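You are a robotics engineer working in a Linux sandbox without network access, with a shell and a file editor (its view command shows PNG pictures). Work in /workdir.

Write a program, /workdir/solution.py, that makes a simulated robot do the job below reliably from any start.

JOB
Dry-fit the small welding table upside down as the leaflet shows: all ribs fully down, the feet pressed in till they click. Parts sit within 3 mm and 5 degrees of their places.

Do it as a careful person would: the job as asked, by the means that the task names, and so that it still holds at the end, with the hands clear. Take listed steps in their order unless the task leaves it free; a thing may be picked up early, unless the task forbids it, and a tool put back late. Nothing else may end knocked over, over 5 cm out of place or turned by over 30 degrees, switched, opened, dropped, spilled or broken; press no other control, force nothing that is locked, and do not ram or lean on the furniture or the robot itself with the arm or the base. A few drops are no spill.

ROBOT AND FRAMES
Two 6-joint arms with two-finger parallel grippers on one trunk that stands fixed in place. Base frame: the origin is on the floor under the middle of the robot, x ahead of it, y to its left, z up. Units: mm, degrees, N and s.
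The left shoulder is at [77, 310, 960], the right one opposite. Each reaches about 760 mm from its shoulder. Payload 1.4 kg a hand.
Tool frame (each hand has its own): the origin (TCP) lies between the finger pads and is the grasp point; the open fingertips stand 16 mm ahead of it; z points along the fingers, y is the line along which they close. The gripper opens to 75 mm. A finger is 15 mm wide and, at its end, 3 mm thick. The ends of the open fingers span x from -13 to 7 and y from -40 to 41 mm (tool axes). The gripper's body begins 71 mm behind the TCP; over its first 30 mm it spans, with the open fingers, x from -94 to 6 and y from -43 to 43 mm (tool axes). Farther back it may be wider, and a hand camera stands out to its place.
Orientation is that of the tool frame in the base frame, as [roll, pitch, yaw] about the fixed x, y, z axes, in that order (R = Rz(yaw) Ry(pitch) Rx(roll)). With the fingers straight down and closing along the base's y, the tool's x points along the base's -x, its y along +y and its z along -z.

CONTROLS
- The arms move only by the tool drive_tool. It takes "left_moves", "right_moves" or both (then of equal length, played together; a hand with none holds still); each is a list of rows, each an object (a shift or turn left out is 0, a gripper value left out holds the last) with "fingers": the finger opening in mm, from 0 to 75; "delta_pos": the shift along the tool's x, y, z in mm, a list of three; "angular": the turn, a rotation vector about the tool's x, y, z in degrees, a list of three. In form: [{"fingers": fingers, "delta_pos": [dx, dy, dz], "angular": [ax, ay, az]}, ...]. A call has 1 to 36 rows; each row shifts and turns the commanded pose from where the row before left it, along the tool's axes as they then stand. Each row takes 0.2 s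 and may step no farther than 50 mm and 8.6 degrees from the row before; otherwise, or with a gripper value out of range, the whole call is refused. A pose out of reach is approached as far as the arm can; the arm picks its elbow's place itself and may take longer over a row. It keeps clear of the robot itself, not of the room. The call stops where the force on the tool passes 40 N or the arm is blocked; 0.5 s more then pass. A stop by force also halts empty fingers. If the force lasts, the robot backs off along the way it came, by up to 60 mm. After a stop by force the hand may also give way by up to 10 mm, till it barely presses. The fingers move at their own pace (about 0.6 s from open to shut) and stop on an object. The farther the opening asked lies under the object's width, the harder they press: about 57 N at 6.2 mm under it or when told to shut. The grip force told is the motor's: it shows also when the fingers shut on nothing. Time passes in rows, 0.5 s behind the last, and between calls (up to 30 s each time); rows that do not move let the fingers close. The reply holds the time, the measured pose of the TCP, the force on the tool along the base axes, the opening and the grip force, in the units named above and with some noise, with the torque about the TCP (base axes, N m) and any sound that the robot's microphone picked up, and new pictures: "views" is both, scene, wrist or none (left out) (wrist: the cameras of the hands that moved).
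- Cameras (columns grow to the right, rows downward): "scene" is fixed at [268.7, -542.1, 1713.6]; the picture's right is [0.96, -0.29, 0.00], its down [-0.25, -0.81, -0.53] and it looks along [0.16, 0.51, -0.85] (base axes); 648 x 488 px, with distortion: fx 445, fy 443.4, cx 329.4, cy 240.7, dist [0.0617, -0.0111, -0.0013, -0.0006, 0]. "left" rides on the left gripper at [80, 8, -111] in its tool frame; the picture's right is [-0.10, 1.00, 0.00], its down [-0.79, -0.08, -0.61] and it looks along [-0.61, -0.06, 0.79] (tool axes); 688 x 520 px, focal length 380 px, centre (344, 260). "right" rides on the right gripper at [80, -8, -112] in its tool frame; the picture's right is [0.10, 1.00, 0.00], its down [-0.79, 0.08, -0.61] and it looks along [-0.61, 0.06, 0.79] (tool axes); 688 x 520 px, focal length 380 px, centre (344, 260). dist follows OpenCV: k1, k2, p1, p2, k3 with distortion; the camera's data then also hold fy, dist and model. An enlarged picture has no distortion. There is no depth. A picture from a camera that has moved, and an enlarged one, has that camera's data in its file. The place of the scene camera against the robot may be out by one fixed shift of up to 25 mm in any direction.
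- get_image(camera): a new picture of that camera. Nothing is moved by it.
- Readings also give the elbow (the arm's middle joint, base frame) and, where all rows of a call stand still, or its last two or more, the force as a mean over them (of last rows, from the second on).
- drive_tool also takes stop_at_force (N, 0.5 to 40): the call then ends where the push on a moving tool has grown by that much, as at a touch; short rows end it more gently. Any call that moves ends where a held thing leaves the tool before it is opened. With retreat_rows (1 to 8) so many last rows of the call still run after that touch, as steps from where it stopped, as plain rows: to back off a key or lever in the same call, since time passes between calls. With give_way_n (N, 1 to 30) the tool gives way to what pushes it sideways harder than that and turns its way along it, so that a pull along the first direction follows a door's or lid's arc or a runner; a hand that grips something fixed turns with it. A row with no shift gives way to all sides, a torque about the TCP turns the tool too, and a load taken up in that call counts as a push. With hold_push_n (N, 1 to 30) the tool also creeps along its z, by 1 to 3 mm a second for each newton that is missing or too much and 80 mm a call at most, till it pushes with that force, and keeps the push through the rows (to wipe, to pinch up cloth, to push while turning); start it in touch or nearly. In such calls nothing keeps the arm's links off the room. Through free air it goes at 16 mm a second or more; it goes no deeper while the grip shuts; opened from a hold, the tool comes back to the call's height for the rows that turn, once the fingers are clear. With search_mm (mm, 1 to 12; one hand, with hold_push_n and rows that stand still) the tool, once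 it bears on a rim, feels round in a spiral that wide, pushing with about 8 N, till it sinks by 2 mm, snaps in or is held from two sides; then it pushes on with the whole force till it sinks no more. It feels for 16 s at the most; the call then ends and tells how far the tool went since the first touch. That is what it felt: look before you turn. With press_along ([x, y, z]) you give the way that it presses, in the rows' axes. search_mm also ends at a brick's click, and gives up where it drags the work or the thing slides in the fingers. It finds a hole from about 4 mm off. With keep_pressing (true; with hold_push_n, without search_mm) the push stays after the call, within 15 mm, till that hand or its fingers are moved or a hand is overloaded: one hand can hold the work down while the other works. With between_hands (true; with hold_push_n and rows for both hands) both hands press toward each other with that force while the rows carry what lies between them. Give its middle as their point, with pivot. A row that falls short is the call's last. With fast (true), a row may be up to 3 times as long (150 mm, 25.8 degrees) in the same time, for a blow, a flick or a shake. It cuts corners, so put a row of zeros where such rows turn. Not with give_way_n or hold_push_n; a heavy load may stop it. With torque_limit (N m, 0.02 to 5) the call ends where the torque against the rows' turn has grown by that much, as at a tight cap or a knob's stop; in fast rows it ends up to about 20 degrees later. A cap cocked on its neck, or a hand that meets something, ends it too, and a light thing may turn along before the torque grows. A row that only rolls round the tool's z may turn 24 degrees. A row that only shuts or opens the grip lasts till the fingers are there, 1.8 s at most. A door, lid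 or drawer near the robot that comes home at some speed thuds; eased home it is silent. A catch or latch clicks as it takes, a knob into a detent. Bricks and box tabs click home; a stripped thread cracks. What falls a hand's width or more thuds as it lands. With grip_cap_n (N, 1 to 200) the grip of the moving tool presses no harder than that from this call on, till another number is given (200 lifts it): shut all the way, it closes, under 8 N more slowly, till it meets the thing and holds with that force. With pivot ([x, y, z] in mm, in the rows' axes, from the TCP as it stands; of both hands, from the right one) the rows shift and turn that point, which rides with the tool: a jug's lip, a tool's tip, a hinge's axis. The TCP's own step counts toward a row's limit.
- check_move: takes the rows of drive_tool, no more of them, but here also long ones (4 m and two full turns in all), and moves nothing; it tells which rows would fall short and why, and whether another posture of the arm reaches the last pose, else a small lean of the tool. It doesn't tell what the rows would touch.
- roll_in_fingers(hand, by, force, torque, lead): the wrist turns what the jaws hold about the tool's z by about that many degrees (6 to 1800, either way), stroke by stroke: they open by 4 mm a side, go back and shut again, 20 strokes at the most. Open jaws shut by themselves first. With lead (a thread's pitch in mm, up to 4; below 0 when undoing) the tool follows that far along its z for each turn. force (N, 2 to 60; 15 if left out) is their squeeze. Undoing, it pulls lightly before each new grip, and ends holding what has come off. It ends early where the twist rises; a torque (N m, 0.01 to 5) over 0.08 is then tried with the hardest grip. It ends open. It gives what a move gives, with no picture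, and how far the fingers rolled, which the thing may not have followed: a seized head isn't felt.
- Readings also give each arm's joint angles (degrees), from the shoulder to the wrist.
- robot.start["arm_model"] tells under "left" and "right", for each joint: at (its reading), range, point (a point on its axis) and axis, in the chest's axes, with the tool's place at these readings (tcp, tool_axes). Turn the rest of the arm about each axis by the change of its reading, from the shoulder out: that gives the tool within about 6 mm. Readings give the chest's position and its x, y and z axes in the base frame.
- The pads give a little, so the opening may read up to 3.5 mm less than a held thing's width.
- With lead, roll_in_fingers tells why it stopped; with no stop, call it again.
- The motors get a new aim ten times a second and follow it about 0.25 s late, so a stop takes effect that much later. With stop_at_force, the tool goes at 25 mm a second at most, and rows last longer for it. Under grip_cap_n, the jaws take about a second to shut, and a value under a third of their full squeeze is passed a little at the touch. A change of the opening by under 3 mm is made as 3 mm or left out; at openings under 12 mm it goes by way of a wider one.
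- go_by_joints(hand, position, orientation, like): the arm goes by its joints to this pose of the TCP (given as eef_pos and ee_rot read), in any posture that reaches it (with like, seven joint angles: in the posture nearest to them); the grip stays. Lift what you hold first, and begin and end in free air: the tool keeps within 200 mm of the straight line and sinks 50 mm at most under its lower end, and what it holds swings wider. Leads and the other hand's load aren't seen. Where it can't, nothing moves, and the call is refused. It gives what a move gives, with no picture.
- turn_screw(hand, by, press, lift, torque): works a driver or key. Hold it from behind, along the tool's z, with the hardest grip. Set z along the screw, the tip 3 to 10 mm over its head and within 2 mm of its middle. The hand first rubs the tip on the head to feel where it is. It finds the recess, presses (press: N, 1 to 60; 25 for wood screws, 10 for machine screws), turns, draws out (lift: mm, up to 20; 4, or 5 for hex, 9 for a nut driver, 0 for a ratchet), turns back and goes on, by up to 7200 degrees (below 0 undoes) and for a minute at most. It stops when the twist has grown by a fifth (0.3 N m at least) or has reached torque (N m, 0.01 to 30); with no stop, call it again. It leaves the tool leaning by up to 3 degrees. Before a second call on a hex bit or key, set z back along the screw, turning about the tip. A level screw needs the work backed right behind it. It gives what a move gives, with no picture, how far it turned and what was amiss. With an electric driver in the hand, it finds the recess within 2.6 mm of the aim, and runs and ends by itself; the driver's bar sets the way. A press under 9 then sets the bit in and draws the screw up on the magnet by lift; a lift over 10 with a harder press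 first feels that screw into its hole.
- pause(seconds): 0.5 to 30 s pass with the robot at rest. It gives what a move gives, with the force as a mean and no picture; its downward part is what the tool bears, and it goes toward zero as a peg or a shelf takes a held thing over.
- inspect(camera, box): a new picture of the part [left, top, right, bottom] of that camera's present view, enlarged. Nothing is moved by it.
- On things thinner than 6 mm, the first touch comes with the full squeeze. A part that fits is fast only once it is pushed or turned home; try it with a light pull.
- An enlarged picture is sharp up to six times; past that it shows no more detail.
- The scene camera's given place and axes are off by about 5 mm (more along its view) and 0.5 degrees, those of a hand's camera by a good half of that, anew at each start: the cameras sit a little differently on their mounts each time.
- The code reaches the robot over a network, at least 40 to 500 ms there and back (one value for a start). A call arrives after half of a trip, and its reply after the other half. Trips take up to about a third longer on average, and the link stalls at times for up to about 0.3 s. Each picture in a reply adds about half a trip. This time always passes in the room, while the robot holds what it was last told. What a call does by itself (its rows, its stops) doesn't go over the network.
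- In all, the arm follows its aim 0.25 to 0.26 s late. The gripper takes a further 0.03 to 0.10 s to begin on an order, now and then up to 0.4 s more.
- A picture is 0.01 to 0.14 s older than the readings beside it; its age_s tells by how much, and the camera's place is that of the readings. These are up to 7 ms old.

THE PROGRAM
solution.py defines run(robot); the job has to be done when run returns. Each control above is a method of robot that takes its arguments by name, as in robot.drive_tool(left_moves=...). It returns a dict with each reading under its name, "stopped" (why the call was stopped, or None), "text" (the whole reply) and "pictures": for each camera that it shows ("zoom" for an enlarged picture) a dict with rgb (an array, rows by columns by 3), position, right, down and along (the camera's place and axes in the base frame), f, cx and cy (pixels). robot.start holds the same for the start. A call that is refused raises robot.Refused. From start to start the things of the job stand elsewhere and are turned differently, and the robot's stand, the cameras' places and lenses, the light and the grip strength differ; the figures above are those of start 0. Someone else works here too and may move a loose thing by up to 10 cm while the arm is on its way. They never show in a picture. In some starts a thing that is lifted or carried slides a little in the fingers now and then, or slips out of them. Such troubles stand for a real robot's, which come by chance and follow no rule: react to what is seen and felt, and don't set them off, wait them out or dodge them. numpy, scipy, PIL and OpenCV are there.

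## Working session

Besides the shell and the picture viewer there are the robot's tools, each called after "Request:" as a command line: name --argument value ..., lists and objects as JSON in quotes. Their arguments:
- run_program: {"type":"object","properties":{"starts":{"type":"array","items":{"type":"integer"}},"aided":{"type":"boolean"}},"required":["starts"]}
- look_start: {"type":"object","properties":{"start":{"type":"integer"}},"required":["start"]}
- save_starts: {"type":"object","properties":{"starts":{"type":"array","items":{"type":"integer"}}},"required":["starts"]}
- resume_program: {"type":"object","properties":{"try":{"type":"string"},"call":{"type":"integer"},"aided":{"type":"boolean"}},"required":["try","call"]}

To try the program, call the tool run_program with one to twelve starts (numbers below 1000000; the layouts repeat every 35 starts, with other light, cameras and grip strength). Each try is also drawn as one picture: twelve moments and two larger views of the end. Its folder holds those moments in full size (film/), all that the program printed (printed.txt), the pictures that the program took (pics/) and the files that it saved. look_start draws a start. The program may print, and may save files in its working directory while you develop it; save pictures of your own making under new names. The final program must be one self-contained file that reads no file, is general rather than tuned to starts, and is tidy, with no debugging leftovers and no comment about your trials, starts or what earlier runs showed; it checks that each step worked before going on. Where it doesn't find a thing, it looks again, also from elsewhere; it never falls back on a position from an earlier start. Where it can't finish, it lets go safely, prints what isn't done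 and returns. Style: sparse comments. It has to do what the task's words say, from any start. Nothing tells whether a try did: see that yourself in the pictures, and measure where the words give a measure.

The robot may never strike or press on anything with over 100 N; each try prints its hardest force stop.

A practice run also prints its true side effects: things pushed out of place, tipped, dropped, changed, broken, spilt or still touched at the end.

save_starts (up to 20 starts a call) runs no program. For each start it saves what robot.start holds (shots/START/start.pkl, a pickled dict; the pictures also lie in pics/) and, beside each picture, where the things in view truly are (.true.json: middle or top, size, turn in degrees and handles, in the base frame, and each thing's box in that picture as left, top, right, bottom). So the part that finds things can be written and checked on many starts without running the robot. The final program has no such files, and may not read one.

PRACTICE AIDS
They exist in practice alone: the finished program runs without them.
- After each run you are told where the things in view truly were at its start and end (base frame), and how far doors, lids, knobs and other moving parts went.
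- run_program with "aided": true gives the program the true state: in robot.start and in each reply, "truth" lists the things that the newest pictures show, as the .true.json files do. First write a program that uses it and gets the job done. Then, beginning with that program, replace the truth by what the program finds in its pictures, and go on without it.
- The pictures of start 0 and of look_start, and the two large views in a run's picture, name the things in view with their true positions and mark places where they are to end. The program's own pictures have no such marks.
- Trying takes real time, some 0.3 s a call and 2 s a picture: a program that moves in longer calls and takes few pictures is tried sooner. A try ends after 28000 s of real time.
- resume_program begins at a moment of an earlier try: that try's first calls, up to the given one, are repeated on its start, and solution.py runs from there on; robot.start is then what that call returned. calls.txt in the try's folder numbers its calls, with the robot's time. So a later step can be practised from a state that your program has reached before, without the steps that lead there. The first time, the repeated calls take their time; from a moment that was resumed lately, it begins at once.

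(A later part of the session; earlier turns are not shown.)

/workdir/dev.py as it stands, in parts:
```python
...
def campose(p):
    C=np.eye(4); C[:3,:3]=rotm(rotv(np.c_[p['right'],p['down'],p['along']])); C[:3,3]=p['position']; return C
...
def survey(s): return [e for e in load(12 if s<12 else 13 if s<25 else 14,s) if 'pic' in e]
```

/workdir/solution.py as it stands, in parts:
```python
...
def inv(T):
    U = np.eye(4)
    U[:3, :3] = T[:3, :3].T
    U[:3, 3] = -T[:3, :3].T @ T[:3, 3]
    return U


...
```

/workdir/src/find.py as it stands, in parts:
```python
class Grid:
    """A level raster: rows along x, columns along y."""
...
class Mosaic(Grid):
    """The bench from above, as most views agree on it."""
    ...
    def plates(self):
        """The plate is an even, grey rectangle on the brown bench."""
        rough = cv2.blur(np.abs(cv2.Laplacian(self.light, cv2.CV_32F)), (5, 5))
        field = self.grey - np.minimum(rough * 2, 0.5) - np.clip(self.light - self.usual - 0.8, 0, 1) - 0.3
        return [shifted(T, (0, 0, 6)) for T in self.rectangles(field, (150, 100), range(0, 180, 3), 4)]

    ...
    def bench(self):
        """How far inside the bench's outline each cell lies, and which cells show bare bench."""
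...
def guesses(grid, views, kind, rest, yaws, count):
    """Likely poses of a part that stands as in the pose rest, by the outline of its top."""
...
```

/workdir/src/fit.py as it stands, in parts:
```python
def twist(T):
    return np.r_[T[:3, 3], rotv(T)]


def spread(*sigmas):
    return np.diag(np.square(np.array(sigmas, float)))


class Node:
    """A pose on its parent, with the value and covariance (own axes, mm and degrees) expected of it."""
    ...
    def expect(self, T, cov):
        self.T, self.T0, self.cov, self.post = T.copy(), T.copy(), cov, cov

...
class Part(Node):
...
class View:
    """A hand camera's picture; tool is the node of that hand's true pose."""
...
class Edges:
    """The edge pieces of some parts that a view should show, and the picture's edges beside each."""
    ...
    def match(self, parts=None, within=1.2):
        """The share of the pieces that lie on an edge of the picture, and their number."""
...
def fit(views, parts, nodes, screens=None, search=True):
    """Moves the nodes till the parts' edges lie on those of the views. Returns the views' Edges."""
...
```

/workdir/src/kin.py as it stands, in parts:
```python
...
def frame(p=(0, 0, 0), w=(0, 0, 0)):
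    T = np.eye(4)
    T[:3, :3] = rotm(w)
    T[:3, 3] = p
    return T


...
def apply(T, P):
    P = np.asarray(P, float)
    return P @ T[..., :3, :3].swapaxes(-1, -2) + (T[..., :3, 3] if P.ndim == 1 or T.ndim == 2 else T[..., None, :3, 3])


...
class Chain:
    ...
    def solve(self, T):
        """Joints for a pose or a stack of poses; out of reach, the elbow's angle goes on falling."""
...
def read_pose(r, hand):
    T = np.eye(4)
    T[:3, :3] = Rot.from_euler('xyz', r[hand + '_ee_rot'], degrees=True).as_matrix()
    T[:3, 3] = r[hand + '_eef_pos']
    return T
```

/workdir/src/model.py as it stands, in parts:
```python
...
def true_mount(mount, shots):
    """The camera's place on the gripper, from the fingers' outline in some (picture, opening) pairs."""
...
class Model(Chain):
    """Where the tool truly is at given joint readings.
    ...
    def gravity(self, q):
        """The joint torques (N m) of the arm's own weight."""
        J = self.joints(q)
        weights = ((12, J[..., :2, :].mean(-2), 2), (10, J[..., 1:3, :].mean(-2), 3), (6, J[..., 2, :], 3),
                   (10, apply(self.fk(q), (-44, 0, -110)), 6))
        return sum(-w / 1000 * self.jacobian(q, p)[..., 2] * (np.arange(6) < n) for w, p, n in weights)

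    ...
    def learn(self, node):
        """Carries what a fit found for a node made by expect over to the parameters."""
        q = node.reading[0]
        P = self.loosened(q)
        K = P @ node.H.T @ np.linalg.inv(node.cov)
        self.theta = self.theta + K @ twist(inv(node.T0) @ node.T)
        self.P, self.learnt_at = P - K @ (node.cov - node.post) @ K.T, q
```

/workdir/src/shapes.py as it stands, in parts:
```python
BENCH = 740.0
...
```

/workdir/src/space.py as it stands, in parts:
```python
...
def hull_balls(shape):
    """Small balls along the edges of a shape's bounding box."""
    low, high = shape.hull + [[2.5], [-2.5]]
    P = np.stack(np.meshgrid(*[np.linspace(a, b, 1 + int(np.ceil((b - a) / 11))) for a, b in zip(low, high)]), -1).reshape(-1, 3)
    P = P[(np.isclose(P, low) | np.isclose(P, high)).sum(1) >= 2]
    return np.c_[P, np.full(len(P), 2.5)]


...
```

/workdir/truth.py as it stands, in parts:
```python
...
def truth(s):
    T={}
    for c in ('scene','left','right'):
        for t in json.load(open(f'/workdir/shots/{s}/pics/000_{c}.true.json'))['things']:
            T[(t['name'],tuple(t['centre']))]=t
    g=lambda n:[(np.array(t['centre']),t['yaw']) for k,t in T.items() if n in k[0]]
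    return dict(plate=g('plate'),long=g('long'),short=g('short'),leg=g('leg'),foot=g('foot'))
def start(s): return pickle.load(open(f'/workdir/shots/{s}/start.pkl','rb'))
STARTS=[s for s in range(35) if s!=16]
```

```bash
cd /workdir; cat src/space.py src/arm.py dev.py t16.py t17.py truth.py e4.py
```

```text
@lru_cache
def gripper_balls(gap):
    """Balls (x, y, z, radius) that fill the fingers, the gripper's body and the camera, in the tool frame."""
    balls = []
    for z in (14.5, 11, 6.5, 1, -6, -15, -26, -38, -52):
        back = np.interp(-z, (-16, 6, 31, 44, 52), (-5, -17, -42, -70, -94))
        r = np.interp(-z, (-16, 16, 58), (3, 7, 24)) / 2
        balls += [(x, side * (gap / 2 + r), z, r) for x in np.linspace(back + r, 8 - r, 3 + (z < 0) + (z < -30)) for side in (-1, 1)]
    balls += [(x, y, -80, 20) for x in (-75, -44, -12) for y in (-28, 0, 28)]
    balls += [(x, 0, -110, 13) for x in (0, 20, 40, 60)]
    return np.array(balls + [(-44, 0, -120, 34), (-44, 0, -166, 36), (88, 0, -111, 22)])


def hull_balls(shape):
    """Small balls along the edges of a shape's bounding box."""
    low, high = shape.hull + [[2.5], [-2.5]]
    P = np.stack(np.meshgrid(*[np.linspace(a, b, 1 + int(np.ceil((b - a) / 11))) for a, b in zip(low, high)]), -1).reshape(-1, 3)
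    P = P[(np.isclose(P, low) | np.isclose(P, high)).sum(1) >= 2]
    return np.c_[P, np.full(len(P), 2.5)]


def arm_balls(arm, q, T, gap, held=None):
    """Centres and radii for the arm at the readings q, its tool being at T; held is (shape, pose in the hand)."""
    balls = gripper_balls(round(gap))
    if held:
        extra = hull_balls(held[0])
        balls = np.vstack([balls, np.c_[apply(held[1], extra[:, :3]), extra[:, 3]]])
    J = apply(arm.ends(arm.theta)[0], arm.joints(q))
    upper, fore = np.linspace(0, 1, 4)[:-1, None], np.linspace(0, 1, 6)[:, None]
    links = [J[..., :1, :] * (1 - upper) + J[..., 1:2, :] * upper, J[..., 1:2, :] * (1 - fore) + J[..., 2:3, :] * fore,
             J[..., 3:, :] - 66 * arm.wrist(q)[..., None, :3, 0]]
    return np.concatenate([apply(T, balls[:, :3]), *links], -2), np.r_[balls[:, 3], [55] * 4, [44] * 6]


class Space:
    """What an arm has to keep clear of: the bench, parts as boxes, and the other arm as balls."""
    FAR = 40.0

    def __init__(self, parts, balls=None):
        self.boxes = [(inv(p.world @ frame(p.shape.hull.mean(0))), np.ptp(p.shape.hull, axis=0) / 2) for p in parts]
        self.balls = balls

    def clearance(self, P, r, floor=BENCH):
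        """The least distance of each pose's balls, up to FAR."""
        P = P.astype(np.float32)
        least = np.minimum((P[..., 2] - r).min(-1) - floor, self.FAR)
        low, high = (P - r[:, None]).min(-2), (P + r[:, None]).max(-2)
        for U, half in self.boxes:
            centre, reach = inv(U)[:3, 3], np.abs(U[:3, :3]).T @ half + self.FAR
            near = np.flatnonzero(((low < centre + reach) & (high > centre - reach)).all(-1))
            if len(near):
                d = np.abs(apply(U.astype(np.float32), P[near])) - half
                d = np.sqrt((np.maximum(d, 0) ** 2).sum(-1)) + np.minimum(d.max(-1), 0)
                least[near] = np.minimum(least[near], (d - r).min(-1))
        if self.balls is not None:
            C, radii = self.balls
            for i in np.flatnonzero(((low < C.max(0) + 100) & (high > C.min(0) - 100)).all(-1)):
                least[i] = min(least[i], (cdist(P[i], C) - r[:, None] - radii).min() - 6)
        return least


def route(arm, space, goal, gap, held, stand):
    """A way from the arm's present joints to the goal's, as small steps with their clearance."""
    def clearance(q):
        P, r = arm_balls(arm, q, arm.pose(q, arm.USUAL), gap, held)
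        return np.minimum(space.clearance(P, r), stand.clearance(P[:, :-10], r[:-10]))

    def steps(a, b):
        return np.linspace(a, b, 2 + int(np.linalg.norm((b - a) * arm.LEVER) / 12))

    ends = np.array([arm.q, goal])
    least = min(clearance(ends).min() - 1.5, 7)
    poses, rng = [], np.random.default_rng(0)
    for T in arm.pose(ends, arm.USUAL):
        home = np.r_[arm.base[:2] - T[:2, 3], 0] / np.linalg.norm(arm.base[:2] - T[:2, 3])
        poses += [shifted(T, home * back + (0, 0, up)) for up in (30, 70, 120, 180) for back in (0, 40, 100, 180)]
        poses += [T @ frame((0, 0, -back)) for back in (40, 100)]
    for _ in range(40):
        az = rng.uniform(ends[:, 0].min() - 25, ends[:, 0].max() + 25)
        at = arm.base + rotm((0, 0, az)) @ (rng.uniform(200, 420), 0, rng.uniform(-30, 110))
        poses.append(down(at, az + rng.uniform(-70, 70), rng.uniform(0, 45)))
    vias = arm.aim(np.array(poses))
    vias = vias[arm.room(vias) > 3]
    nodes = np.vstack([ends, vias[clearance(vias) > least]])
    cost = cdist(nodes * arm.LEVER, nodes * arm.LEVER) + 40
    known = {}
    for _ in range(400):
        total, before = dijkstra(cost, indices=0, return_predecessors=True)
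        if total[1] > 1e6:
            break
        way = [1]
        while way[0]:
            way.insert(0, before[way[0]])
        legs = list(zip(way, way[1:]))
        if all(leg in known for leg in legs):
            return np.vstack([steps(nodes[a], nodes[b]) for a, b in legs]), np.concatenate([known[leg] for leg in legs])
        for a, b in set(legs) - set(known):
            c = known[a, b] = clearance(steps(nodes[a], nodes[b]))
            known[b, a] = c[::-1]
            extra = 12 * (np.maximum(30 - c, 0) ** 2).sum() / 60 if c.min() > least else 1e7
            cost[a, b] = cost[b, a] = cost[a, b] + extra
    return None


class Trouble(Exception):
    pass


class Lost(Trouble):
    """The held part has left the fingers."""


class Arm(Model):
    STIFFNESS = np.array([75, 75, 75, 10, 10, 10.0])
    FRICTION = np.array([0.3, 0.8, 0.6, 0.5, 0.4, 0.4])

    def __init__(self, robot, hand):
        super().__init__(robot.start, hand)
        self.robot, self.hand, self.side = robot, hand, 1 if hand == 'left' else -1
        self.mount = inv(read_pose(robot.start, hand)) @ camera_pose(robot.start['pictures'][hand])
        self.tool, self.held, self.load = Node(np.eye(4)), None, 0.0
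        self.q, self.slack, self.effort, self.trim = self.solve(read_pose(robot.start, hand)), *np.zeros((3, 6))
        self.read(robot.start)
        self.sync()

    def read(self, reply):
        q = self.solve(read_pose(reply, self.hand))
        self.slack, self.q = np.clip(self.slack + (q - self.q) / 0.3, -1, 1), q
        self.gap, self.force, self.text = reply[self.hand + '_finger_gap'], np.array(reply[self.hand + '_ft_force']), reply['text']
        self.expect(self.tool, q, self.gravity(q) - self.effort, self.slack)

    def sync(self):
        """Sets the commanded pose to the measured one, after a call that did not run to its end."""
        self.sent = np.clip(self.q + self.spring(self.carrying(self.q)), self.LOW + 1, self.HIGH - 1)
        for lift in (0, 4, 12):
            T = shifted(self.fk(self.sent), (0, 0, lift))
            try:
                reply = self.robot.go_by_joints(hand=self.hand, position=T[:3, 3].tolist(),
                                                orientation=Rot.from_matrix(T[:3, :3]).as_euler('xyz', degrees=True).tolist())
            except self.robot.Refused:
                continue
            self.sent = self.solve(T)
            break
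        else:
            self.sent, reply = self.q, self.robot.pause(seconds=0.5)
        self.effort = self.carrying(self.q)
        self.read(reply)

    def exerting(self, q, point, force):
        """The joint torques (N m) that exert a force at a point of the tool frame."""
        J = self.jacobian(q, apply(self.fk(q), point))[..., :3]
        return (J * np.asarray(force, float)[..., None, :]).sum(-1) / 1000

    def carrying(self, q):
        middle = apply(self.held.T, self.held.shape.hull.mean(0)) if self.held else np.zeros(3)
        return self.exerting(q, middle, (0, 0, self.load))

    def spring(self, effort):
        return np.degrees(effort / self.STIFFNESS)

    def joints_for(self, T, extra=0.0):
        q = self.aim(T)
        return self.aim(T, self.gravity(q) - self.carrying(q) - extra, self.slack)

    def play(self, qs, extra=0.0, fingers=None, nudge=0.0):
        """Takes the arm through joint readings, one a row. The soft joints get a lead for the load and the extra torques."""
        qs = np.atleast_2d(qs)
        efforts = self.carrying(qs) + extra
        rows = []
        for q in np.clip(qs + self.spring(efforts) + self.trim + nudge, self.LOW + 0.5, self.HIGH - 0.5):
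            D = inv(self.fk(self.sent)) @ self.fk(q)
            count = 1 + int(max(np.linalg.norm(D[:3, 3]) / 42, np.linalg.norm(rotv(D)) / 7.5))
            poses = self.fk(np.linspace(self.sent, q, count + 1))
            rows += [{'delta_pos': D[:3, 3].tolist(), 'angular': rotv(D).tolist()} for D in np.linalg.inv(poses[:-1]) @ poses[1:]]
            self.sent = q
        if fingers is not None:
            rows[0]['fingers'] = fingers
        self.effort, self.wanted = efforts[-1], qs[-1]
        for i in range(0, len(rows), 36):
            reply = self.robot.drive_tool(**{self.hand + '_moves': rows[i:i + 36]})
            if reply['stopped']:
                break
        self.read(reply)
        if self.held and self.gap < 0.8:
            part, self.held, self.load = self.held, None, 0.0
            self.sync()
            raise Lost(part)
        if reply['stopped']:
            self.sync()
        return not reply['stopped']

    def glide(self, qs, extra=0.0, fingers=None, settle=False):
        """Plays a path with a lead for the joints' friction, or ends it in a fading shake that takes the friction out."""
        heading = np.diff(np.vstack([self.q, qs]), axis=0)
        nudge = 0.8 * self.FRICTION * np.tanh(heading * self.LEVER / (0.05 * np.linalg.norm(heading * self.LEVER, axis=1, keepdims=True) + 0.1))
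        if settle:
            shake = np.r_[np.linspace(1.6, 0.5, 10) * (-1) ** np.arange(10), 0]
            qs, nudge = np.vstack([qs, np.tile(qs[-1], (11, 1))]), np.vstack([nudge, shake[:, None] * self.FRICTION])
        return self.play(qs, extra, fingers, nudge)

    def line(self, T, step=6.0, **options):
        """Moves the tool straight to its true pose T."""
        start = self.tool.T
        w = rotv(inv(start) @ T)
        count = 1 + int(max(np.linalg.norm(T[:3, 3] - start[:3, 3]), 3 * np.linalg.norm(w)) / step)
        poses = [shifted(start @ frame(w=w * k), (T[:3, 3] - start[:3, 3]) * k) for k in np.linspace(0, 1, count + 1)[1:]]
        return self.glide(self.joints_for(np.array(poses)), **options)

    def travel(self, qs, clearance, fingers=None, settle=False):
        """Follows a planned way, slowly at its ends and where it is narrow."""
        along = np.r_[0, np.cumsum(np.linalg.norm(np.diff(qs, axis=0) * self.LEVER, axis=1))]
        limit = np.clip(clearance * 1.3, 8, 34 if self.held else 46)
        limit[[0, -1]] = 6
        pace = np.sqrt((limit ** 2 + 16 * np.abs(along[:, None] - along)).min(1))
        rows = np.r_[0, np.cumsum(np.diff(along) * 2 / (pace[1:] + pace[:-1]))]
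        at = np.linspace(0, rows[-1], 2 + int(rows[-1]))[1:]
        return self.glide(np.array([np.interp(at, rows, q) for q in qs.T]).T, fingers=fingers, settle=settle)

    def hold_still(self, T, point=(0, 0, 0), within=0.9):
        """Brings a point of the tool frame to rest where the pose T has it."""
        for _ in range(5):
            self.line(T, settle=True)
            self.trim = np.clip(self.trim - 0.45 * (self.q - self.wanted), -2.5, 2.5)
            if np.linalg.norm((apply(self.tool.T, point) - apply(T, point)) * (1, 1, 0.5)) < within:
                break

    def grip(self, opening):
        for _ in range(2):
            reply = self.robot.drive_tool(**{self.hand + '_moves': [{'fingers': opening}, {}]})
            if not reply['stopped']:
                break
        self.read(reply)

    def picture(self):
        return self.robot.get_image(camera=self.hand)['pictures'][self.hand]

    def view(self, keep=False):
        """A picture tied to the arm's present pose; one to keep gets a copy of that pose."""
        tool = self.expect(Node(np.eye(4)) if keep else self.tool, *self.tool.reading)
        view = View(self.picture(), tool, self.mount, self.gap)
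        view.arm = self
        return view

    def balls(self):
        held = self.held and (self.held.shape, self.held.T)
        return arm_balls(self, self.q, self.tool.T, self.gap, held)
import os
os.environ['OMP_NUM_THREADS']='1'; os.environ['OPENBLAS_NUM_THREADS']='1'
from ld import *
from truth import *
import time
for _f in [x for x in ('kin','shapes','fit','model','find','space','plan','arm','job') if os.path.exists(f'/workdir/src/{x}.py')]: exec(compile(open(f'/workdir/src/{_f}.py').read(),_f,'exec'))
def campose(p):
    C=np.eye(4); C[:3,:3]=rotm(rotv(np.c_[p['right'],p['down'],p['along']])); C[:3,3]=p['position']; return C
def draw(v,sets=None,k=1.0,gain=1.5,mask=True):
    im=cv2.convertScaleAbs(np.ascontiguousarray(v.rgb[...,::-1]),alpha=gain)
    if mask: 
        cs,_=cv2.findContours((~v.clear).astype(np.uint8),cv2.RETR_LIST,cv2.CHAIN_APPROX_SIMPLE); cv2.drawContours(im,cs,-1,(255,128,0),1)
    if k!=1: im=cv2.resize(im,None,fx=k,fy=k,interpolation=cv2.INTER_CUBIC)
    for e in sets or []:
        if e.view is not v or not len(e.uv): continue
        t=e.linear([])[0]; good=((np.abs(e.peak-t[:,None])<1.2)&(e.strength>.2)).any(1)
        for uv,a,n,tt,g in zip(e.uv,e.along,e.normal,t,good):
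            p=(uv+n*tt+.5)*k-.5
            cv2.line(im,tuple(np.round((p-a*k*.25)*16).astype(int)),tuple(np.round((p+a*k*.25)*16).astype(int)),(0,255,0) if g else (0,0,255),1,cv2.LINE_AA,4)
    return im
def mkview(e,cov=None,tool=None):
    T=read_pose(e['r'],e['h']); 
    return View(e['pic'],tool or Node(T,spread(6,6,6,2.5,2.5,2.5) if cov is None else cov),inv(T)@campose(e['pic']),e['r'][e['h']+'_finger_gap'])
def resid(sets,kind,key,minpx=1.0,within=3.5):
    D={}
    for e in sets:
        if not len(e.uv): continue
        e.search(9,4); t=e.linear([])[0]; off=e.peak-t[:,None]; like=e.strength*np.exp(-.5*(off/within)**2); k=like.argmax(1); off=off[np.arange(len(k)),k]
        for i in range(len(k)):
            p=e.parts[e.owner[i]]
            if p.kind!=kind or like[i,k[i]]<.3: continue
            S=p.shape.pieces; row=S[np.abs(S[:,:3]-e.local[i]).sum(1).argmin()]
            for n in (row[6:9],row[9:12]):
                kk=key(row[:3],n)
                if kk is None: continue
                a=e.view.project(apply(p.world,[row[:3],row[:3]+n*.1])); g=(a[1]-a[0])@e.normal[i]*10
                if abs(g)>minpx: D.setdefault(kk,[]).append(off[i]/g)
    for k in sorted(D):
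        if len(D[k])>2: print(k,'%.2f sd %.2f n %d'%(np.median(D[k]),np.std(D[k]),len(D[k])),end=' | ')
    print()
def survey(s): return [e for e in load(12 if s<12 else 13 if s<25 else 14,s) if 'pic' in e]
from dev import *
def tyaw(T): return np.degrees(np.arctan2(T[1,0],T[0,0]))
def calib(s,verbose=True):
    L=survey(s); st=start(s); A={}; V=[]
    for h in ('left','right'):
        es=[e for e in L if e['h']==h]; m=Model(st,h); A[h]=m
        m0=inv(read_pose(st,h))@campose(st['pictures'][h])
        closed={**es[1]['pic'],'rgb':np.median([e['pic']['rgb'] for e in es[1:6]],0).astype(np.uint8)}
        m.mount=true_mount(m0,[(closed,0),(es[0]['pic'],75)]); m.F=twist(m0@inv(m.mount))
        prev=m.solve(read_pose(st,h)); slack=np.zeros(6)
        for e in es:
            q=m.solve(read_pose(e['r'],h)); slack=np.clip(slack+(q-prev)/.3,-1,1); prev=q
            v=View(e['pic'],m.expect(Node(np.eye(4)),q,m.gravity(q),slack),m.mount,e['r'][h+'_finger_gap']); v.h=h; V.append(v)
    t0=time.time(); G=Mosaic(V).plates(); t1=time.time(); plate=Part('plate',G[0]); c,y=truth(s)['plate'][0]
    out=f"{s} guess err {G[0][:2,3]-c[:2]} {(tyaw(G[0])-y+90)%180-90:.1f} |"
    for h,m in A.items():
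        vs=[v for v in V if v.h==h]; vs.sort(key=lambda v:-Edges(v,[plate],[]).weight.sum()); todo=vs; n=0
        for rnd in range(2):
            rest=[]
            for v in todo:
                m.expect(v.tool,*v.tool.reading)
                if Edges(v,[plate],[]).weight.sum()<25: continue
                share,count=fit([v],[plate],[v.tool])[0].match(); d=twist(inv(v.tool.T0)@v.tool.T); mh=d@np.linalg.solve(v.tool.cov,d)
                ok=share>(.8 if n==0 else .7) and count>(80 if n==0 else 25) and mh<30
                if ok: m.learn(v.tool); n+=1; v.meas=(v.tool.T.copy(),v.tool.post.copy(),count)
                else: rest.append(v)
                if rnd==0: out+=f" {share:.2f}/{mh:.0f}{'' if ok else '!'}"
            todo=rest
        out+=' |'
        for v in vs: m.expect(v.tool,*v.tool.reading)
    if verbose: print(out,'%.1f %.1f'%(t1-t0,time.time()-t1))
    return A,V,plate
if __name__=='__main__':
    TH=[];F=[];MS=[]
    for s in STARTS:
        A,V,plate=calib(s,False); MS+=[(A[v.h],v.tool.reading,v.meas) for v in V if hasattr(v,'meas')]; TH+=[m.theta for m in A.values()]; F+=[m.F for m in A.values()]
    print(np.mean(TH,0),np.std(TH,0),np.mean(F[::2],0),np.mean(F[1::2],0),np.std(F,0),sep='\n')
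    pickle.dump([(id(m),m.base,r,x) for m,r,x in MS],open('meas.pkl','wb'))
from t16 import *
def gauge(s,plate):
    c,y=truth(s)['plate'][0]; y0=tyaw(plate.T); y=y0+((y-y0+90)%180-90)
    return plate.T@inv(frame((*c[:2],746),(0,0,y)))
if __name__=='__main__':
  for s in STARTS[::3]:
    A,V,plate=calib(s,False); G=gauge(s,plate); tr=truth(s); grid=Grid((130,-700),(898,700),2.0); out=f'{s}:'
    for kind,key,z,yaws,n in (('long','long',797,range(-50,50,1),7),('cross','short',792,range(-50,50,2),9),('leg','leg',860,range(0,90,10),7),('foot','foot',764,range(0,90,10),7)):
        t0=time.time(); R=guesses(grid,V,kind,frame((0,0,z)),yaws,n); C=apply(G,[c for c,_ in tr[key]])
        out+=f'\n  {kind} {time.time()-t0:.1f}s '+' '.join(f"{sc:.2f}/{np.linalg.norm(C[:,:2]-T[:2,3],axis=1).min():.0f}" for sc,T in R)
    print(out)
import json,pickle,numpy as np,os
def truth(s):
    T={}
    for c in ('scene','left','right'):
        for t in json.load(open(f'/workdir/shots/{s}/pics/000_{c}.true.json'))['things']:
            T[(t['name'],tuple(t['centre']))]=t
    g=lambda n:[(np.array(t['centre']),t['yaw']) for k,t in T.items() if n in k[0]]
    return dict(plate=g('plate'),long=g('long'),short=g('short'),leg=g('leg'),foot=g('foot'))
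def start(s): return pickle.load(open(f'/workdir/shots/{s}/start.pkl','rb'))
STARTS=[s for s in range(35) if s!=16]
SURVEY=[(330,130,-35,12),(400,200,-100,10),(190,60,-10,0),(300,-20,35,12),(430,250,0,28),(450,480,-60,15),(320,330,0,15),(300,300,75,5),(200,520,-10,10),(150,330,0,0)]
def run(robot):
    log=[]; A={h:X(robot,h,log) for h in ('left','right')}
    try:
        for h,s in (('left',1),('right',-1)): A[h].go(down([280,s*400,980],0,10)); A[h].pic('open')
        for h,s in (('left',1),('right',-1)):
            a=A[h]
            for x,y,yaw,lean in SURVEY:
                T=down([0,0,980],s*yaw,lean); T[:2,3]=np.array([x,s*y])-apply(T,[80,0,-111])[:2]
                while a.c.ik(T,3) is None: T[:2,3]+=(a.c.base[:2]+[200,0]-T[:2,3])*.02
                a.go(T,fingers=0); a.pic('sv')
            a.go(down([280,s*400,980],0,10))
    finally:
        pickle.dump(log,open('log.pkl','wb'))
```

View /workdir/start0/pics/000_scene.png

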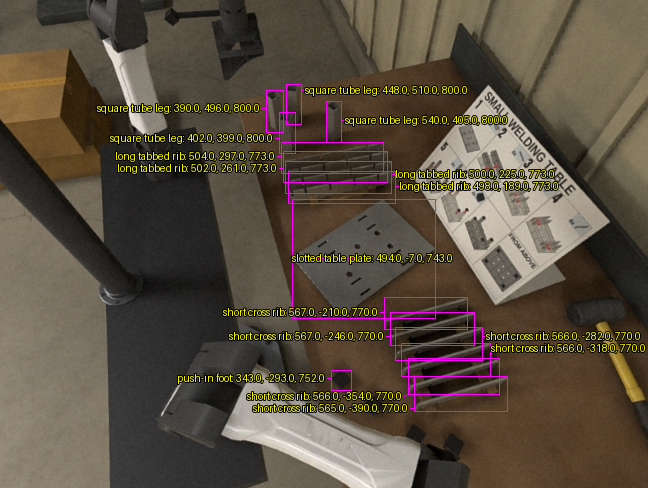

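```bash
cd /workdir; cat t20.py ld.py mont.py; python -c "
from truth import *
for s in STARTS:
    t=truth(s); f=lambda k:' '.join('%d,%d'%(c[0],c[1]) for c,y in t[k])
    c,y=t['plate'][0]
    m=lambda k:'%d,%d/%d'%(*np.mean([c[:2] for c,y in t[k]],0),t[k][0][1]) if t[k] else '-'
    print(s,'P %d,%d/%d'%(c[0],c[1],y),'L',m('long'),'C',m('short'),'legs',f('leg'),'feet',f('foot'))
"
```

```text
from dev import *
st=start(0); C=[Chain(st,h) for h in ('left','right')]
def grasps(us,z,leans,heads): return np.array([frame((u,0,z))@down((0,0,0),h,a) for u in us for a in leans for h in heads])
def run(Ls):
    G={'long':(grasps((0,-25,25),-8,[a for a in(-15,0,10,20,30,40) if a<=Ls[0]],(0,180)),12),'cross':(grasps((0,-25,25),-8,[a for a in(-15,0,10,20,30,40) if a<=Ls[0]],(0,180)),50),
       'leg':(grasps((0,),-12,[a for a in(0,15,25,35,45,55) if a<=Ls[1]],(0,90,180,270)),50),'foot':(grasps((0,),2,[a for a in(0,15,25,35,45,55) if a<=Ls[2]],(0,90,180,270)),22)}
    goals={'long':[frame((0,y,44)) for y in LONG_Y],'cross':[frame((x,0,44),(0,0,90)) for x in CROSS_X],'leg':[frame((a*117,b*67,120)) for a in(-1,1) for b in(-1,1)],'foot':[frame((a*117,b*67,130)) for a in(-1,1) for b in(-1,1)]}
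    for yaw in (0,20,45,90):
        for y in (0,-60,-110):
            out=[]
            for k in G:
                best=0
                for x in range(280,600,10):
                    P=frame((x,y,746),(0,0,yaw)); T=P@np.array(goals[k])[:,None]@G[k][0][None]; T[...,2,3]+=G[k][1]
                    room=np.array([c.solve(T)[1] for c in C]); 
                    if room.max((0,2)).min()>4: best=x
                out.append(best)
            print(f'yaw {yaw} y {y}:',out,end='   ')
        print()
run((30,45,45)); print(); run((40,55,55))
import pickle,glob,cv2,numpy as np,sys
sys.path.insert(0,'src')
from mont import mont
np.set_printoptions(precision=2,suppress=True,linewidth=200)
def load(n):
    d=glob.glob(f'runs/{n:03d}_*')[0]
    return pickle.load(open(d+'/log.pkl','rb'))
def pics(L): return {e['tag']:e for e in L if 'pic' in e}
def bgr(p): return np.ascontiguousarray(p['rgb'][...,::-1])
def load(n,s=None):
    d=glob.glob(f'/workdir/runs/{n:03d}_*' if s is None else f'/workdir/runs/{n:03d}_start{s}')[0]
    return pickle.load(open(d+'/log.pkl','rb'))
import sys,cv2,numpy as np
def mont(ims,cols,out,scale=1.0,labels=None):
    ims=[cv2.imread(i) if isinstance(i,str) else i for i in ims]
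    ims=[cv2.resize(i,None,fx=scale,fy=scale,interpolation=cv2.INTER_AREA if scale<1 else cv2.INTER_CUBIC) if scale!=1 else i.copy() for i in ims]
    h=max(i.shape[0] for i in ims); w=max(i.shape[1] for i in ims)
    rows=(len(ims)+cols-1)//cols
    M=np.zeros((rows*h,cols*w,3),np.uint8)
    for k,i in enumerate(ims):
        if i.ndim==2: i=cv2.cvtColor(i,cv2.COLOR_GRAY2BGR)
        if labels: cv2.putText(i,str(labels[k]),(4,16),0,0.55,(0,255,255),1,cv2.LINE_AA)
        M[k//cols*h:k//cols*h+i.shape[0],k%cols*w:k%cols*w+i.shape[1]]=i
    cv2.imwrite(out,M)
if __name__=='__main__':
    fs=sys.argv[4:]
    mont(fs,int(sys.argv[2]),sys.argv[1],float(sys.argv[3]),[f.split('/')[-1][:-4] for f in fs])
0 P 494,-7/-159 L 501,243/-3 C 566,-300/-1 legs 540,405 402,399 448,510 390,496 feet 343,-293
1 P 421,-62/-176 L 416,275/-8 C 420,-303/2 legs 303,448 289,139 231,172 286,534 feet 229,102
2 P 425,-123/168 L 504,190/-3 C 453,-406/-16 legs 355,301 575,41 316,385 280,285 feet 285,-527
3 P 438,-8/4 L 448,231/24 C 484,-332/-2 legs 371,482 570,386 306,388 402,385 feet 241,81
4 P 494,-72/177 L 455,162/0 C 433,-386/2 legs 313,286 533,355 715,167 696,279 feet 392,-232
5 P 540,7/38 L 463,281/-2 C 577,-330/8 legs 592,417 776,294 502,446 709,399 feet 324,136
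6 P 567,2/-94 L 545,262/-2 C 555,-287/3 legs 399,98 533,371 502,558 790,236 feet 510,-487
7 P 443,-20/-85 L 499,305/-7 C 498,-313/3 legs 520,476 373,182 428,490 656,88 feet 272,23
8 P 436,-41/18 L 389,242/3 C 436,-325/36 legs 461,367 376,421 257,135 361,358 feet 205,-472
9 P 442,-16/-85 L 415,247/8 C 460,-300/0 legs 564,388 214,291 390,481 257,435 feet 302,-408
10 P 444,-46/-6 L 443,253/-1 C 530,-328/-14 legs 281,386 407,138 494,125 494,411 feet 319,-368
11 P 436,-95/76 L 453,170/-1 C 533,-404/10 legs 321,316 447,311 517,329 629,286 feet 290,-318
12 P 524,11/-93 L 463,282/2 C 572,-339/4 legs 662,389 563,416 429,409 350,451 feet 680,-154
13 P 532,115/-88 L 495,391/-5 C 570,-176/-4 legs 378,589 386,183 709,468 701,295 feet 361,-8
14 P 502,6/95 L 473,261/-6 C 494,-282/7 legs 662,309 530,414 340,385 404,406 feet 348,-514
15 P 366,-43/177 L 407,197/3 C 458,-315/10 legs 403,424 220,361 479,355 528,492 feet 209,164
17 P 499,-51/-90 L 374,211/13 C 542,-333/2 legs 331,335 611,354 586,174 444,399 feet 349,-463
18 P 481,-38/10 L 492,293/3 C 516,-295/1 legs 594,155 539,425 269,258 394,480 feet 648,-264
19 P 478,-110/176 L 428,243/8 C 496,-346/-2 legs 474,364 560,387 624,104 483,97 feet 283,-59
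20 P 472,-63/93 L 478,190/-1 C 498,-401/0 legs 559,306 630,340 296,216 533,424 feet 378,-272
21 P 464,-67/3 L 419,157/-13 C 540,-379/7 legs 469,286 537,443 593,414 291,363 feet 527,-213
22 P 457,-70/-159 L 452,211/-2 C 575,-367/3 legs 452,323 347,388 265,204 653,271 feet 323,-375
23 P 465,-52/179 L 380,193/5 C 546,-312/28 legs 506,347 567,333 616,181 337,494 feet 419,-520
24 P 450,-74/-91 L 477,173/2 C 547,-383/21 legs 295,372 495,290 622,355 659,240 feet 372,-374
25 P 396,1/-10 L 431,224/-6 C 479,-346/-6 legs 336,386 252,397 436,402 230,310 feet 284,-533
26 P 414,-66/-86 L 410,189/0 C 504,-370/20 legs 212,99 410,301 569,102 230,336 feet 232,-126
27 P 462,-38/-89 L 420,215/10 C 546,-343/25 legs 362,336 371,417 654,325 558,415 feet 328,-303
28 P 543,16/-91 L 513,273/7 C 526,-277/0 legs 336,125 509,387 645,459 489,462 feet 412,-406
29 P 483,-3/-82 L 381,274/8 C 506,-323/-12 legs 452,405 365,474 552,393 531,472 feet 277,-23
30 P 480,26/-91 L 393,352/8 C 537,-266/12 legs 282,142 365,539 637,266 558,242 feet 285,-185
31 P 455,9/-179 L 389,238/0 C 522,-296/-10 legs 461,390 292,555 603,237 391,491 feet 380,-274
32 P 451,-72/-88 L 373,221/2 C 452,-368/4 legs 399,339 279,342 298,426 509,426 feet 390,-589
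33 P 376,-98/-139 L 426,181/1 C 506,-427/-3 legs 234,189 547,318 308,300 604,16 feet 365,-438
34 P 426,-41/-89 L 381,213/-6 C 508,-358/16 legs 434,351 483,414 383,371 607,288 feet 275,-480
```

```bash
cd /workdir; cat src/exp.py; cat > src/scene.py <<'EOF'


COUNTS = {'long': 4, 'cross': 6, 'leg': 4, 'foot': 4}
RESTS = {'long': [(frame((0, 0, BENCH + 57)), np.arange(-50, 50, 1.0))], 'cross': [(frame((0, 0, BENCH + 52)), range(-60, 60, 2))],
         'leg': [(frame((0, 0, BENCH + 120)), range(0, 90, 10))], 'foot': [(frame((0, 0, BENCH + 24)), range(0, 90, 10))]}


def yaw_of(T):
    return np.degrees(np.arctan2(T[1, 0], T[0, 0]))


def resting(T, shift, turn, along=None):
    """The covariance, in its own axes, of a thing at rest whose place and heading are that unsure."""
    R = block_diag(T[:3, :3], T[:3, :3])
    return R.T @ spread(shift, shift, 1.5, 0.5, 0.5, turn) @ R + spread(along or 0, 0, 0, 0, 0, 0)


def agreement(sets, parts=None):
    share, count = np.array([e.match(parts) for e in sets]).T
    return share @ count / max(count.sum(), 1e-6), count.sum()


def surprise(node):
    d = twist(inv(node.T0) @ node.T)
    return d @ np.linalg.solve(node.cov, d)


def overlap(a, b):
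    """How deep two parts' bounding boxes lie in each other."""
    def depth(p, q):
        P = apply(inv(q.world) @ p.world, np.vstack([hull_balls(p.shape)[:, :3], p.shape.hull.mean(0)]))
        return np.minimum(P - q.shape.hull[0], q.shape.hull[1] - P).min(1).max() + 2.5
    return max(depth(a, b), depth(b, a))


class Scene:
    def __init__(self):
        self.stand, self.plate = Part('stand', np.eye(4)), None
        self.fitted, self.loose, self.fixed = [], [], []

    def parts(self, without=()):
        return [p for p in [self.plate] + self.fitted + self.loose + self.fixed if p not in without]

    def calibrate(self, views):
        """Finds the plate, and from its pictures each arm's errors. The plate fixes the frame from here on."""
        arms = list(dict.fromkeys(v.arm for v in views))
        for T in Mosaic(views).plates():
            plate, before = Part('plate', T), [(a.theta, a.P, a.learnt_at) for a in arms]
            if all(self.learn_from([v for v in views if v.arm is arm], plate) >= 2 for arm in arms):
                self.plate = plate
                return True
            for arm, state in zip(arms, before):
                arm.theta, arm.P, arm.learnt_at = state
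        return False

    @staticmethod
    def learn_from(views, plate):
        def shown(view):
            view.arm.expect(view.tool, *view.tool.reading)
            return Edges(view, [plate], []).weight.sum()

        used = []
        for view in 2 * sorted(views, key=shown, reverse=True):
            if view not in used and shown(view) >= 25:
                share, count = agreement(fit([view], [plate], [view.tool]))
                if (share > 0.7 and count > 25 if used else share > 0.8 and count > 80) and surprise(view.tool) < 30:
                    view.arm.learn(view.tool)
                    used.append(view)
        for view in views:
            shown(view)
        return len(used)

    def confirm(self, part, views, others, most=4):
        """Fits a part to the views that show it best; gives the share of its edges that they bear out."""
        seen = [Edges(v, [part], others + [part]).weight.sum() for v in views]
        best = [views[i] for i in np.argsort(seen)[::-1][:most] if seen[i] > 3]
        return agreement(fit(best, [part], [part], others + [part]))[0] if best else 0.0

    def furnish(self, views):
        mosaic = Mosaic(views)
        self.mosaic, (self.inside, self.bare) = mosaic, mosaic.bench()
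        leaflet = Part('leaflet', mosaic.leaflet(), spread(12, 25, 12, 1.5, 2, 2))
        self.confirm(leaflet, views, [])
        self.fixed = [leaflet]

    def gather(self, views, kind, grid):
        """Looks for the missing parts of a kind."""
        missing = COUNTS[kind] - sum(p.kind == kind for p in self.parts())
        rib, solid = kind in ('long', 'cross'), [p for p in self.parts() if 'rack' not in p.kind]
        found = []
        for rest, yaws in RESTS[kind] if missing else ():
            for score, T in guesses(grid, views, kind, rest, yaws, 2 * missing + 6):
                part = Part(kind, T, resting(T, 2, 1 if rib else 5, 14 * rib))
                if score > 0.15 and all(overlap(part, p) < 3 for p in solid + [p for _, p in found]):
                    found.append((score, part))
        rated = []
        for i, (score, part) in enumerate(found):
            share = self.confirm(part, views, solid + [p for _, p in found[:missing] if p is not part])
            part.info = (round(score, 2), round(share, 2))
            rated.append((share + 0.5 * score, i))
        self.debug = [found[i][1] for _, i in sorted(rated, reverse=True)]
        self.loose += self.debug[:missing]
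EOF
sed -i "s/for x in ('kin','shapes','fit','model','find','space','plan','arm','job')/for x in ('kin','shapes','fit','model','find','space','scene','plan','arm','job')/" dev.py
cat > t26.py <<'EOF'
from dev import *
def views(s):
    L=survey(s); st=start(s); A=[]; V=[]
    for h in ('left','right'):
        es=[e for e in L if e['h']==h]; m=Model(st,h); A.append(m); m.hand=h
        m0=inv(read_pose(st,h))@campose(st['pictures'][h])
        closed={**es[1]['pic'],'rgb':np.median([e['pic']['rgb'] for e in es[1:6]],0).astype(np.uint8)}
        m.mount=true_mount(m0,[(closed,0),(es[0]['pic'],75)])
        prev=m.solve(read_pose(st,h)); slack=np.zeros(6)
        for e in es:
            q=m.solve(read_pose(e['r'],h)); slack=np.clip(slack+(q-prev)/.3,-1,1); prev=q
            v=View(e['pic'],m.expect(Node(np.eye(4)),q,m.gravity(q),slack),m.mount,e['r'][h+'_finger_gap']); v.arm=m; V.append(v)
    return A,V
def gauge(s,plate):
    c,y=truth(s)['plate'][0]; y0=yaw_of(plate.T); y=y0+((y-y0+90)%180-90)
    return plate.T@inv(frame((*c[:2],746),(0,0,y)))
if __name__=='__main__':
  for s in [int(a) for a in sys.argv[1:]] or STARTS:
    t0=time.time(); A,V=views(s); S=Scene(); ok=S.calibrate(V); S.furnish(V); G=gauge(s,S.plate); tr=truth(s); grid=Grid((130,-700),(898,700),2.0); out=f'{s} {ok}:'
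    for kind,key in (('long','long'),('cross','short'),('leg','leg'),('foot','foot')):
        S.gather(V,kind,grid); C=apply(G,[c for c,_ in tr[key]]); n=COUNTS[kind]
        e=[np.linalg.norm(C[:,:2]-p.T[:2,3],axis=1).min() for p in S.debug]
        out+=f" {kind} "+(f"e{max(e[:n]):.0f} " if kind!='foot' else f"e{min(e[:n]):.0f} ")+' '.join('%.2f/%.2f'%p.info for p in S.debug[n-1:n+1])
    print(out,'%.0fs'%(time.time()-t0),flush=True)
EOF
(python t26.py 0 1 2 3 4 5 6 7 8 9 10 11 12 13 14 15 17 > o1.txt & python t26.py 18 19 20 21 22 23 24 25 26 27 28 29 30 31 32 33 34 > o2.txt; wait); cat o1.txt o2.txt
```

```text
import pickle
np.set_printoptions(precision=2,suppress=True,linewidth=200)
class X:
    def __init__(s,robot,h,log):
        s.robot,s.h,s.log=robot,h,log; s.c=Chain(robot.start,h); s.cmd=read_pose(robot.start,h); s.r=robot.start
    def note(s,tag,r):
        s.r=r; s.log.append(dict(tag=tag,h=s.h,cmd=s.cmd.copy(),r=r)); return r
    def send(s,Ts,tag='',fingers=None,**k):
        rows=[]
        for T in Ts:
            D=inv(s.cmd)@T; row={'delta_pos':D[:3,3].tolist(),'angular':rotv(D).tolist()}
            if fingers is not None: row['fingers']=fingers
            rows.append(row); s.cmd=T.copy()
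        for i in range(0,len(rows),36): r=s.robot.drive_tool(**{s.h+'_moves':rows[i:i+36]},**k)
        return s.note(tag,r)
    def goq(s,q,tag='',step=35,**k):
        q0=s.c.ik(s.cmd); n=1
        while True:
            Ts=[s.c.fk(q0+(q-q0)*i/n) for i in range(n+1)]
            if all(np.linalg.norm(a[:3,3]-b[:3,3])<step and np.linalg.norm(rotv(inv(a)@b))<7.5 for a,b in zip(Ts,Ts[1:])): break
            n+=1
        return s.send(Ts[1:],tag,**k)
    def go(s,T,tag='',**k):
        q=s.c.ik(T,margin=1); assert q is not None,(tag,T)
        return s.goq(q,tag,**k)
    def line(s,d,n,tag='',**k):
        return s.send([shifted(s.cmd,np.array(d)*(i+1)/n) for i in range(n)],tag,**k)
    def pic(s,tag,box=None,cam=None):
        cam=cam or s.h
        r=s.robot.get_image(camera=cam) if box is None else s.robot.inspect(camera=cam,box=box)
        s.log.append(dict(tag=tag,h=s.h,cmd=s.cmd.copy(),r=s.r,pic=list(r['pictures'].values())[0],box=box))
    def show(s,tag):
        r=s.r; M=read_pose(r,s.h)
        print(tag,r['time'],'at',M[:3,3],'err',M[:3,3]-s.cmd[:3,3],rotv(M@inv(s.cmd)),'F',r[s.h+'_ft_force'],r['stopped'], '|'.join(l for l in r['text'].split('\n') if not l.startswith(('left','right','chest','time'))))
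0 True: long e1 0.53/0.76 cross e4 0.56/0.83 0.39/0.81 leg e3 0.37/0.83 0.19/0.59 foot e4 0.47/0.84 0.21/0.89 10s
1 True: long e2 0.53/0.79 cross e3 0.63/0.86 0.36/0.84 leg e2 0.39/0.78 0.22/0.57 foot e1 0.50/0.64 0.23/0.68 10s
2 True: long e3 0.48/0.82 0.41/0.63 cross e3 0.75/0.79 0.39/0.86 leg e3 0.37/0.71 0.24/0.54 foot e4 0.53/0.81 0.24/0.87 10s
3 True: long e1 0.49/0.73 0.40/0.54 cross e2 0.69/0.83 0.43/0.90 leg e1 0.42/0.87 0.21/0.51 foot e1 0.53/0.87 0.24/0.83 10s
4 True: long e2 0.49/0.78 0.37/0.51 cross e3 0.67/0.78 0.40/0.76 leg e4 0.31/0.77 0.21/0.43 foot e2 0.41/0.79 0.28/0.79 10s
5 True: long e2 0.47/0.81 cross e3 0.60/0.79 0.23/0.48 leg e3 0.37/0.97 0.18/0.48 foot e2 0.20/0.85 0.24/0.77 10s
6 True: long e2 0.55/0.92 cross e2 0.71/0.85 leg e4 0.20/0.90 0.20/0.42 foot e2 0.53/0.88 0.21/1.00 9s
7 True: long e2 0.56/0.84 cross e1 0.68/0.90 0.39/0.87 leg e3 0.36/0.75 0.27/0.42 foot e0 0.50/0.84 0.28/0.90 9s
8 True: long e2 0.55/0.76 cross e2 0.58/0.79 0.31/0.75 leg e3 0.39/0.72 0.27/0.68 foot e3 0.22/0.92 0.46/0.76 10s
9 True: long e1 0.61/0.84 cross e3 0.58/0.87 0.25/0.28 leg e2 0.46/0.77 0.23/0.44 foot e2 0.46/0.86 0.32/0.93 9s
10 True: long e5 0.44/0.83 0.42/0.62 cross e3 0.66/0.81 0.33/0.79 leg e3 0.43/0.85 0.21/0.49 foot e4 0.52/0.81 0.25/0.84 10s
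11 True: long e4 0.50/0.88 cross e3 0.67/0.89 0.39/0.76 leg e6 0.39/0.81 0.25/0.42 foot e2 0.51/0.80 0.22/0.82 10s
12 True: long e4 0.51/0.86 cross e2 0.71/0.79 0.39/0.80 leg e5 0.43/0.79 0.17/0.45 foot e2 0.44/0.65 0.25/0.72 9s
13 True: long e1 0.62/0.87 cross e4 0.62/0.86 leg e4 0.31/0.79 0.20/0.52 foot e4 0.44/0.76 0.24/0.77 9s
14 True: long e1 0.48/0.80 cross e4 0.71/0.81 0.32/0.78 leg e2 0.36/0.84 0.19/0.50 foot e4 0.32/0.90 0.54/0.75 10s
15 True: long e1 0.60/0.93 cross e1 0.73/0.89 0.28/0.54 leg e1 0.42/0.85 0.27/0.65 foot e0 0.37/0.72 0.23/0.78 10s
17 True: long e1 0.54/0.84 cross e2 0.66/0.92 0.36/0.90 leg e2 0.36/0.73 0.21/0.38 foot e3 0.54/0.74 0.25/0.85 10s
18 True: long e3 0.53/0.81 cross e3 0.60/0.86 leg e3 0.40/0.83 0.25/0.43 foot e2 0.42/0.82 0.22/0.88 10s
19 True: long e1 0.50/0.76 cross e2 0.58/0.78 0.31/0.52 leg e2 0.32/0.76 0.19/0.41 foot e274 0.24/0.90 0.48/0.77 10s
20 True: long e3 0.47/0.77 0.39/0.52 cross e5 0.67/0.86 0.41/0.92 leg e3 0.37/0.81 0.19/0.51 foot e120 0.27/0.87 0.48/0.68 10s
21 True: long e2 0.55/0.72 cross e5 0.63/0.66 0.32/0.71 leg e1 0.43/0.77 0.19/0.48 foot e3 0.44/0.74 0.28/0.73 10s
22 True: long e2 0.45/0.83 0.34/0.64 cross e4 0.66/0.93 leg e3 0.45/0.77 0.28/0.53 foot e3 0.55/0.83 0.23/0.93 10s
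23 True: long e1 0.57/0.90 cross e3 0.63/0.86 0.35/0.82 leg e2 0.37/0.74 0.20/0.49 foot e3 0.47/0.89 0.30/0.80 10s
24 True: long e1 0.56/0.87 cross e3 0.59/0.87 0.37/0.87 leg e2 0.40/0.87 0.23/0.35 foot e3 0.49/0.80 0.28/0.73 10s
25 True: long e1 0.59/0.89 0.42/0.65 cross e2 0.65/0.91 0.31/0.51 leg e2 0.40/0.91 0.22/0.54 foot e1 0.47/0.90 0.24/0.86 10s
26 True: long e3 0.50/0.78 0.38/0.60 cross e498 0.38/0.87 0.56/0.77 leg e4 0.40/0.71 0.26/0.52 foot e2 0.50/0.73 0.22/0.75 10s
27 True: long e1 0.51/0.89 cross e4 0.58/0.82 0.34/0.87 leg e2 0.38/0.80 0.27/0.49 foot e1 0.50/0.80 0.21/0.80 10s
28 True: long e1 0.53/0.77 cross e2 0.63/0.76 0.41/0.75 leg e4 0.41/0.79 0.19/0.46 foot e3 0.60/0.74 0.43/0.75 10s
29 True: long e3 0.51/0.88 cross e4 0.68/0.85 0.31/0.74 leg e3 0.38/0.88 0.18/0.59 foot e2 0.54/0.84 0.22/1.00 10s
30 True: long e3 0.52/0.89 cross e2 0.62/0.80 leg e3 0.43/0.75 0.20/0.47 foot e1 0.50/0.86 0.26/0.97 9s
31 True: long e1 0.57/0.80 cross e3 0.59/0.89 0.33/0.87 leg e2 0.31/0.70 0.22/0.36 foot e1 0.44/0.73 0.21/0.65 10s
32 True: long e4 0.56/0.90 cross e3 0.66/0.81 leg e4 0.40/0.90 0.20/0.63 foot e89 0.26/0.83 0.44/0.73 10s
33 True: long e5 0.49/0.83 cross e4 0.70/0.88 leg e6 0.31/0.78 0.33/0.61 foot e2 0.30/0.97 0.39/0.92 10s
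34 True: long e3 0.56/0.77 cross e2 0.68/0.90 0.34/0.87 leg e5 0.38/0.92 0.22/0.57 foot e2 0.52/0.88 0.21/0.74 10s
```

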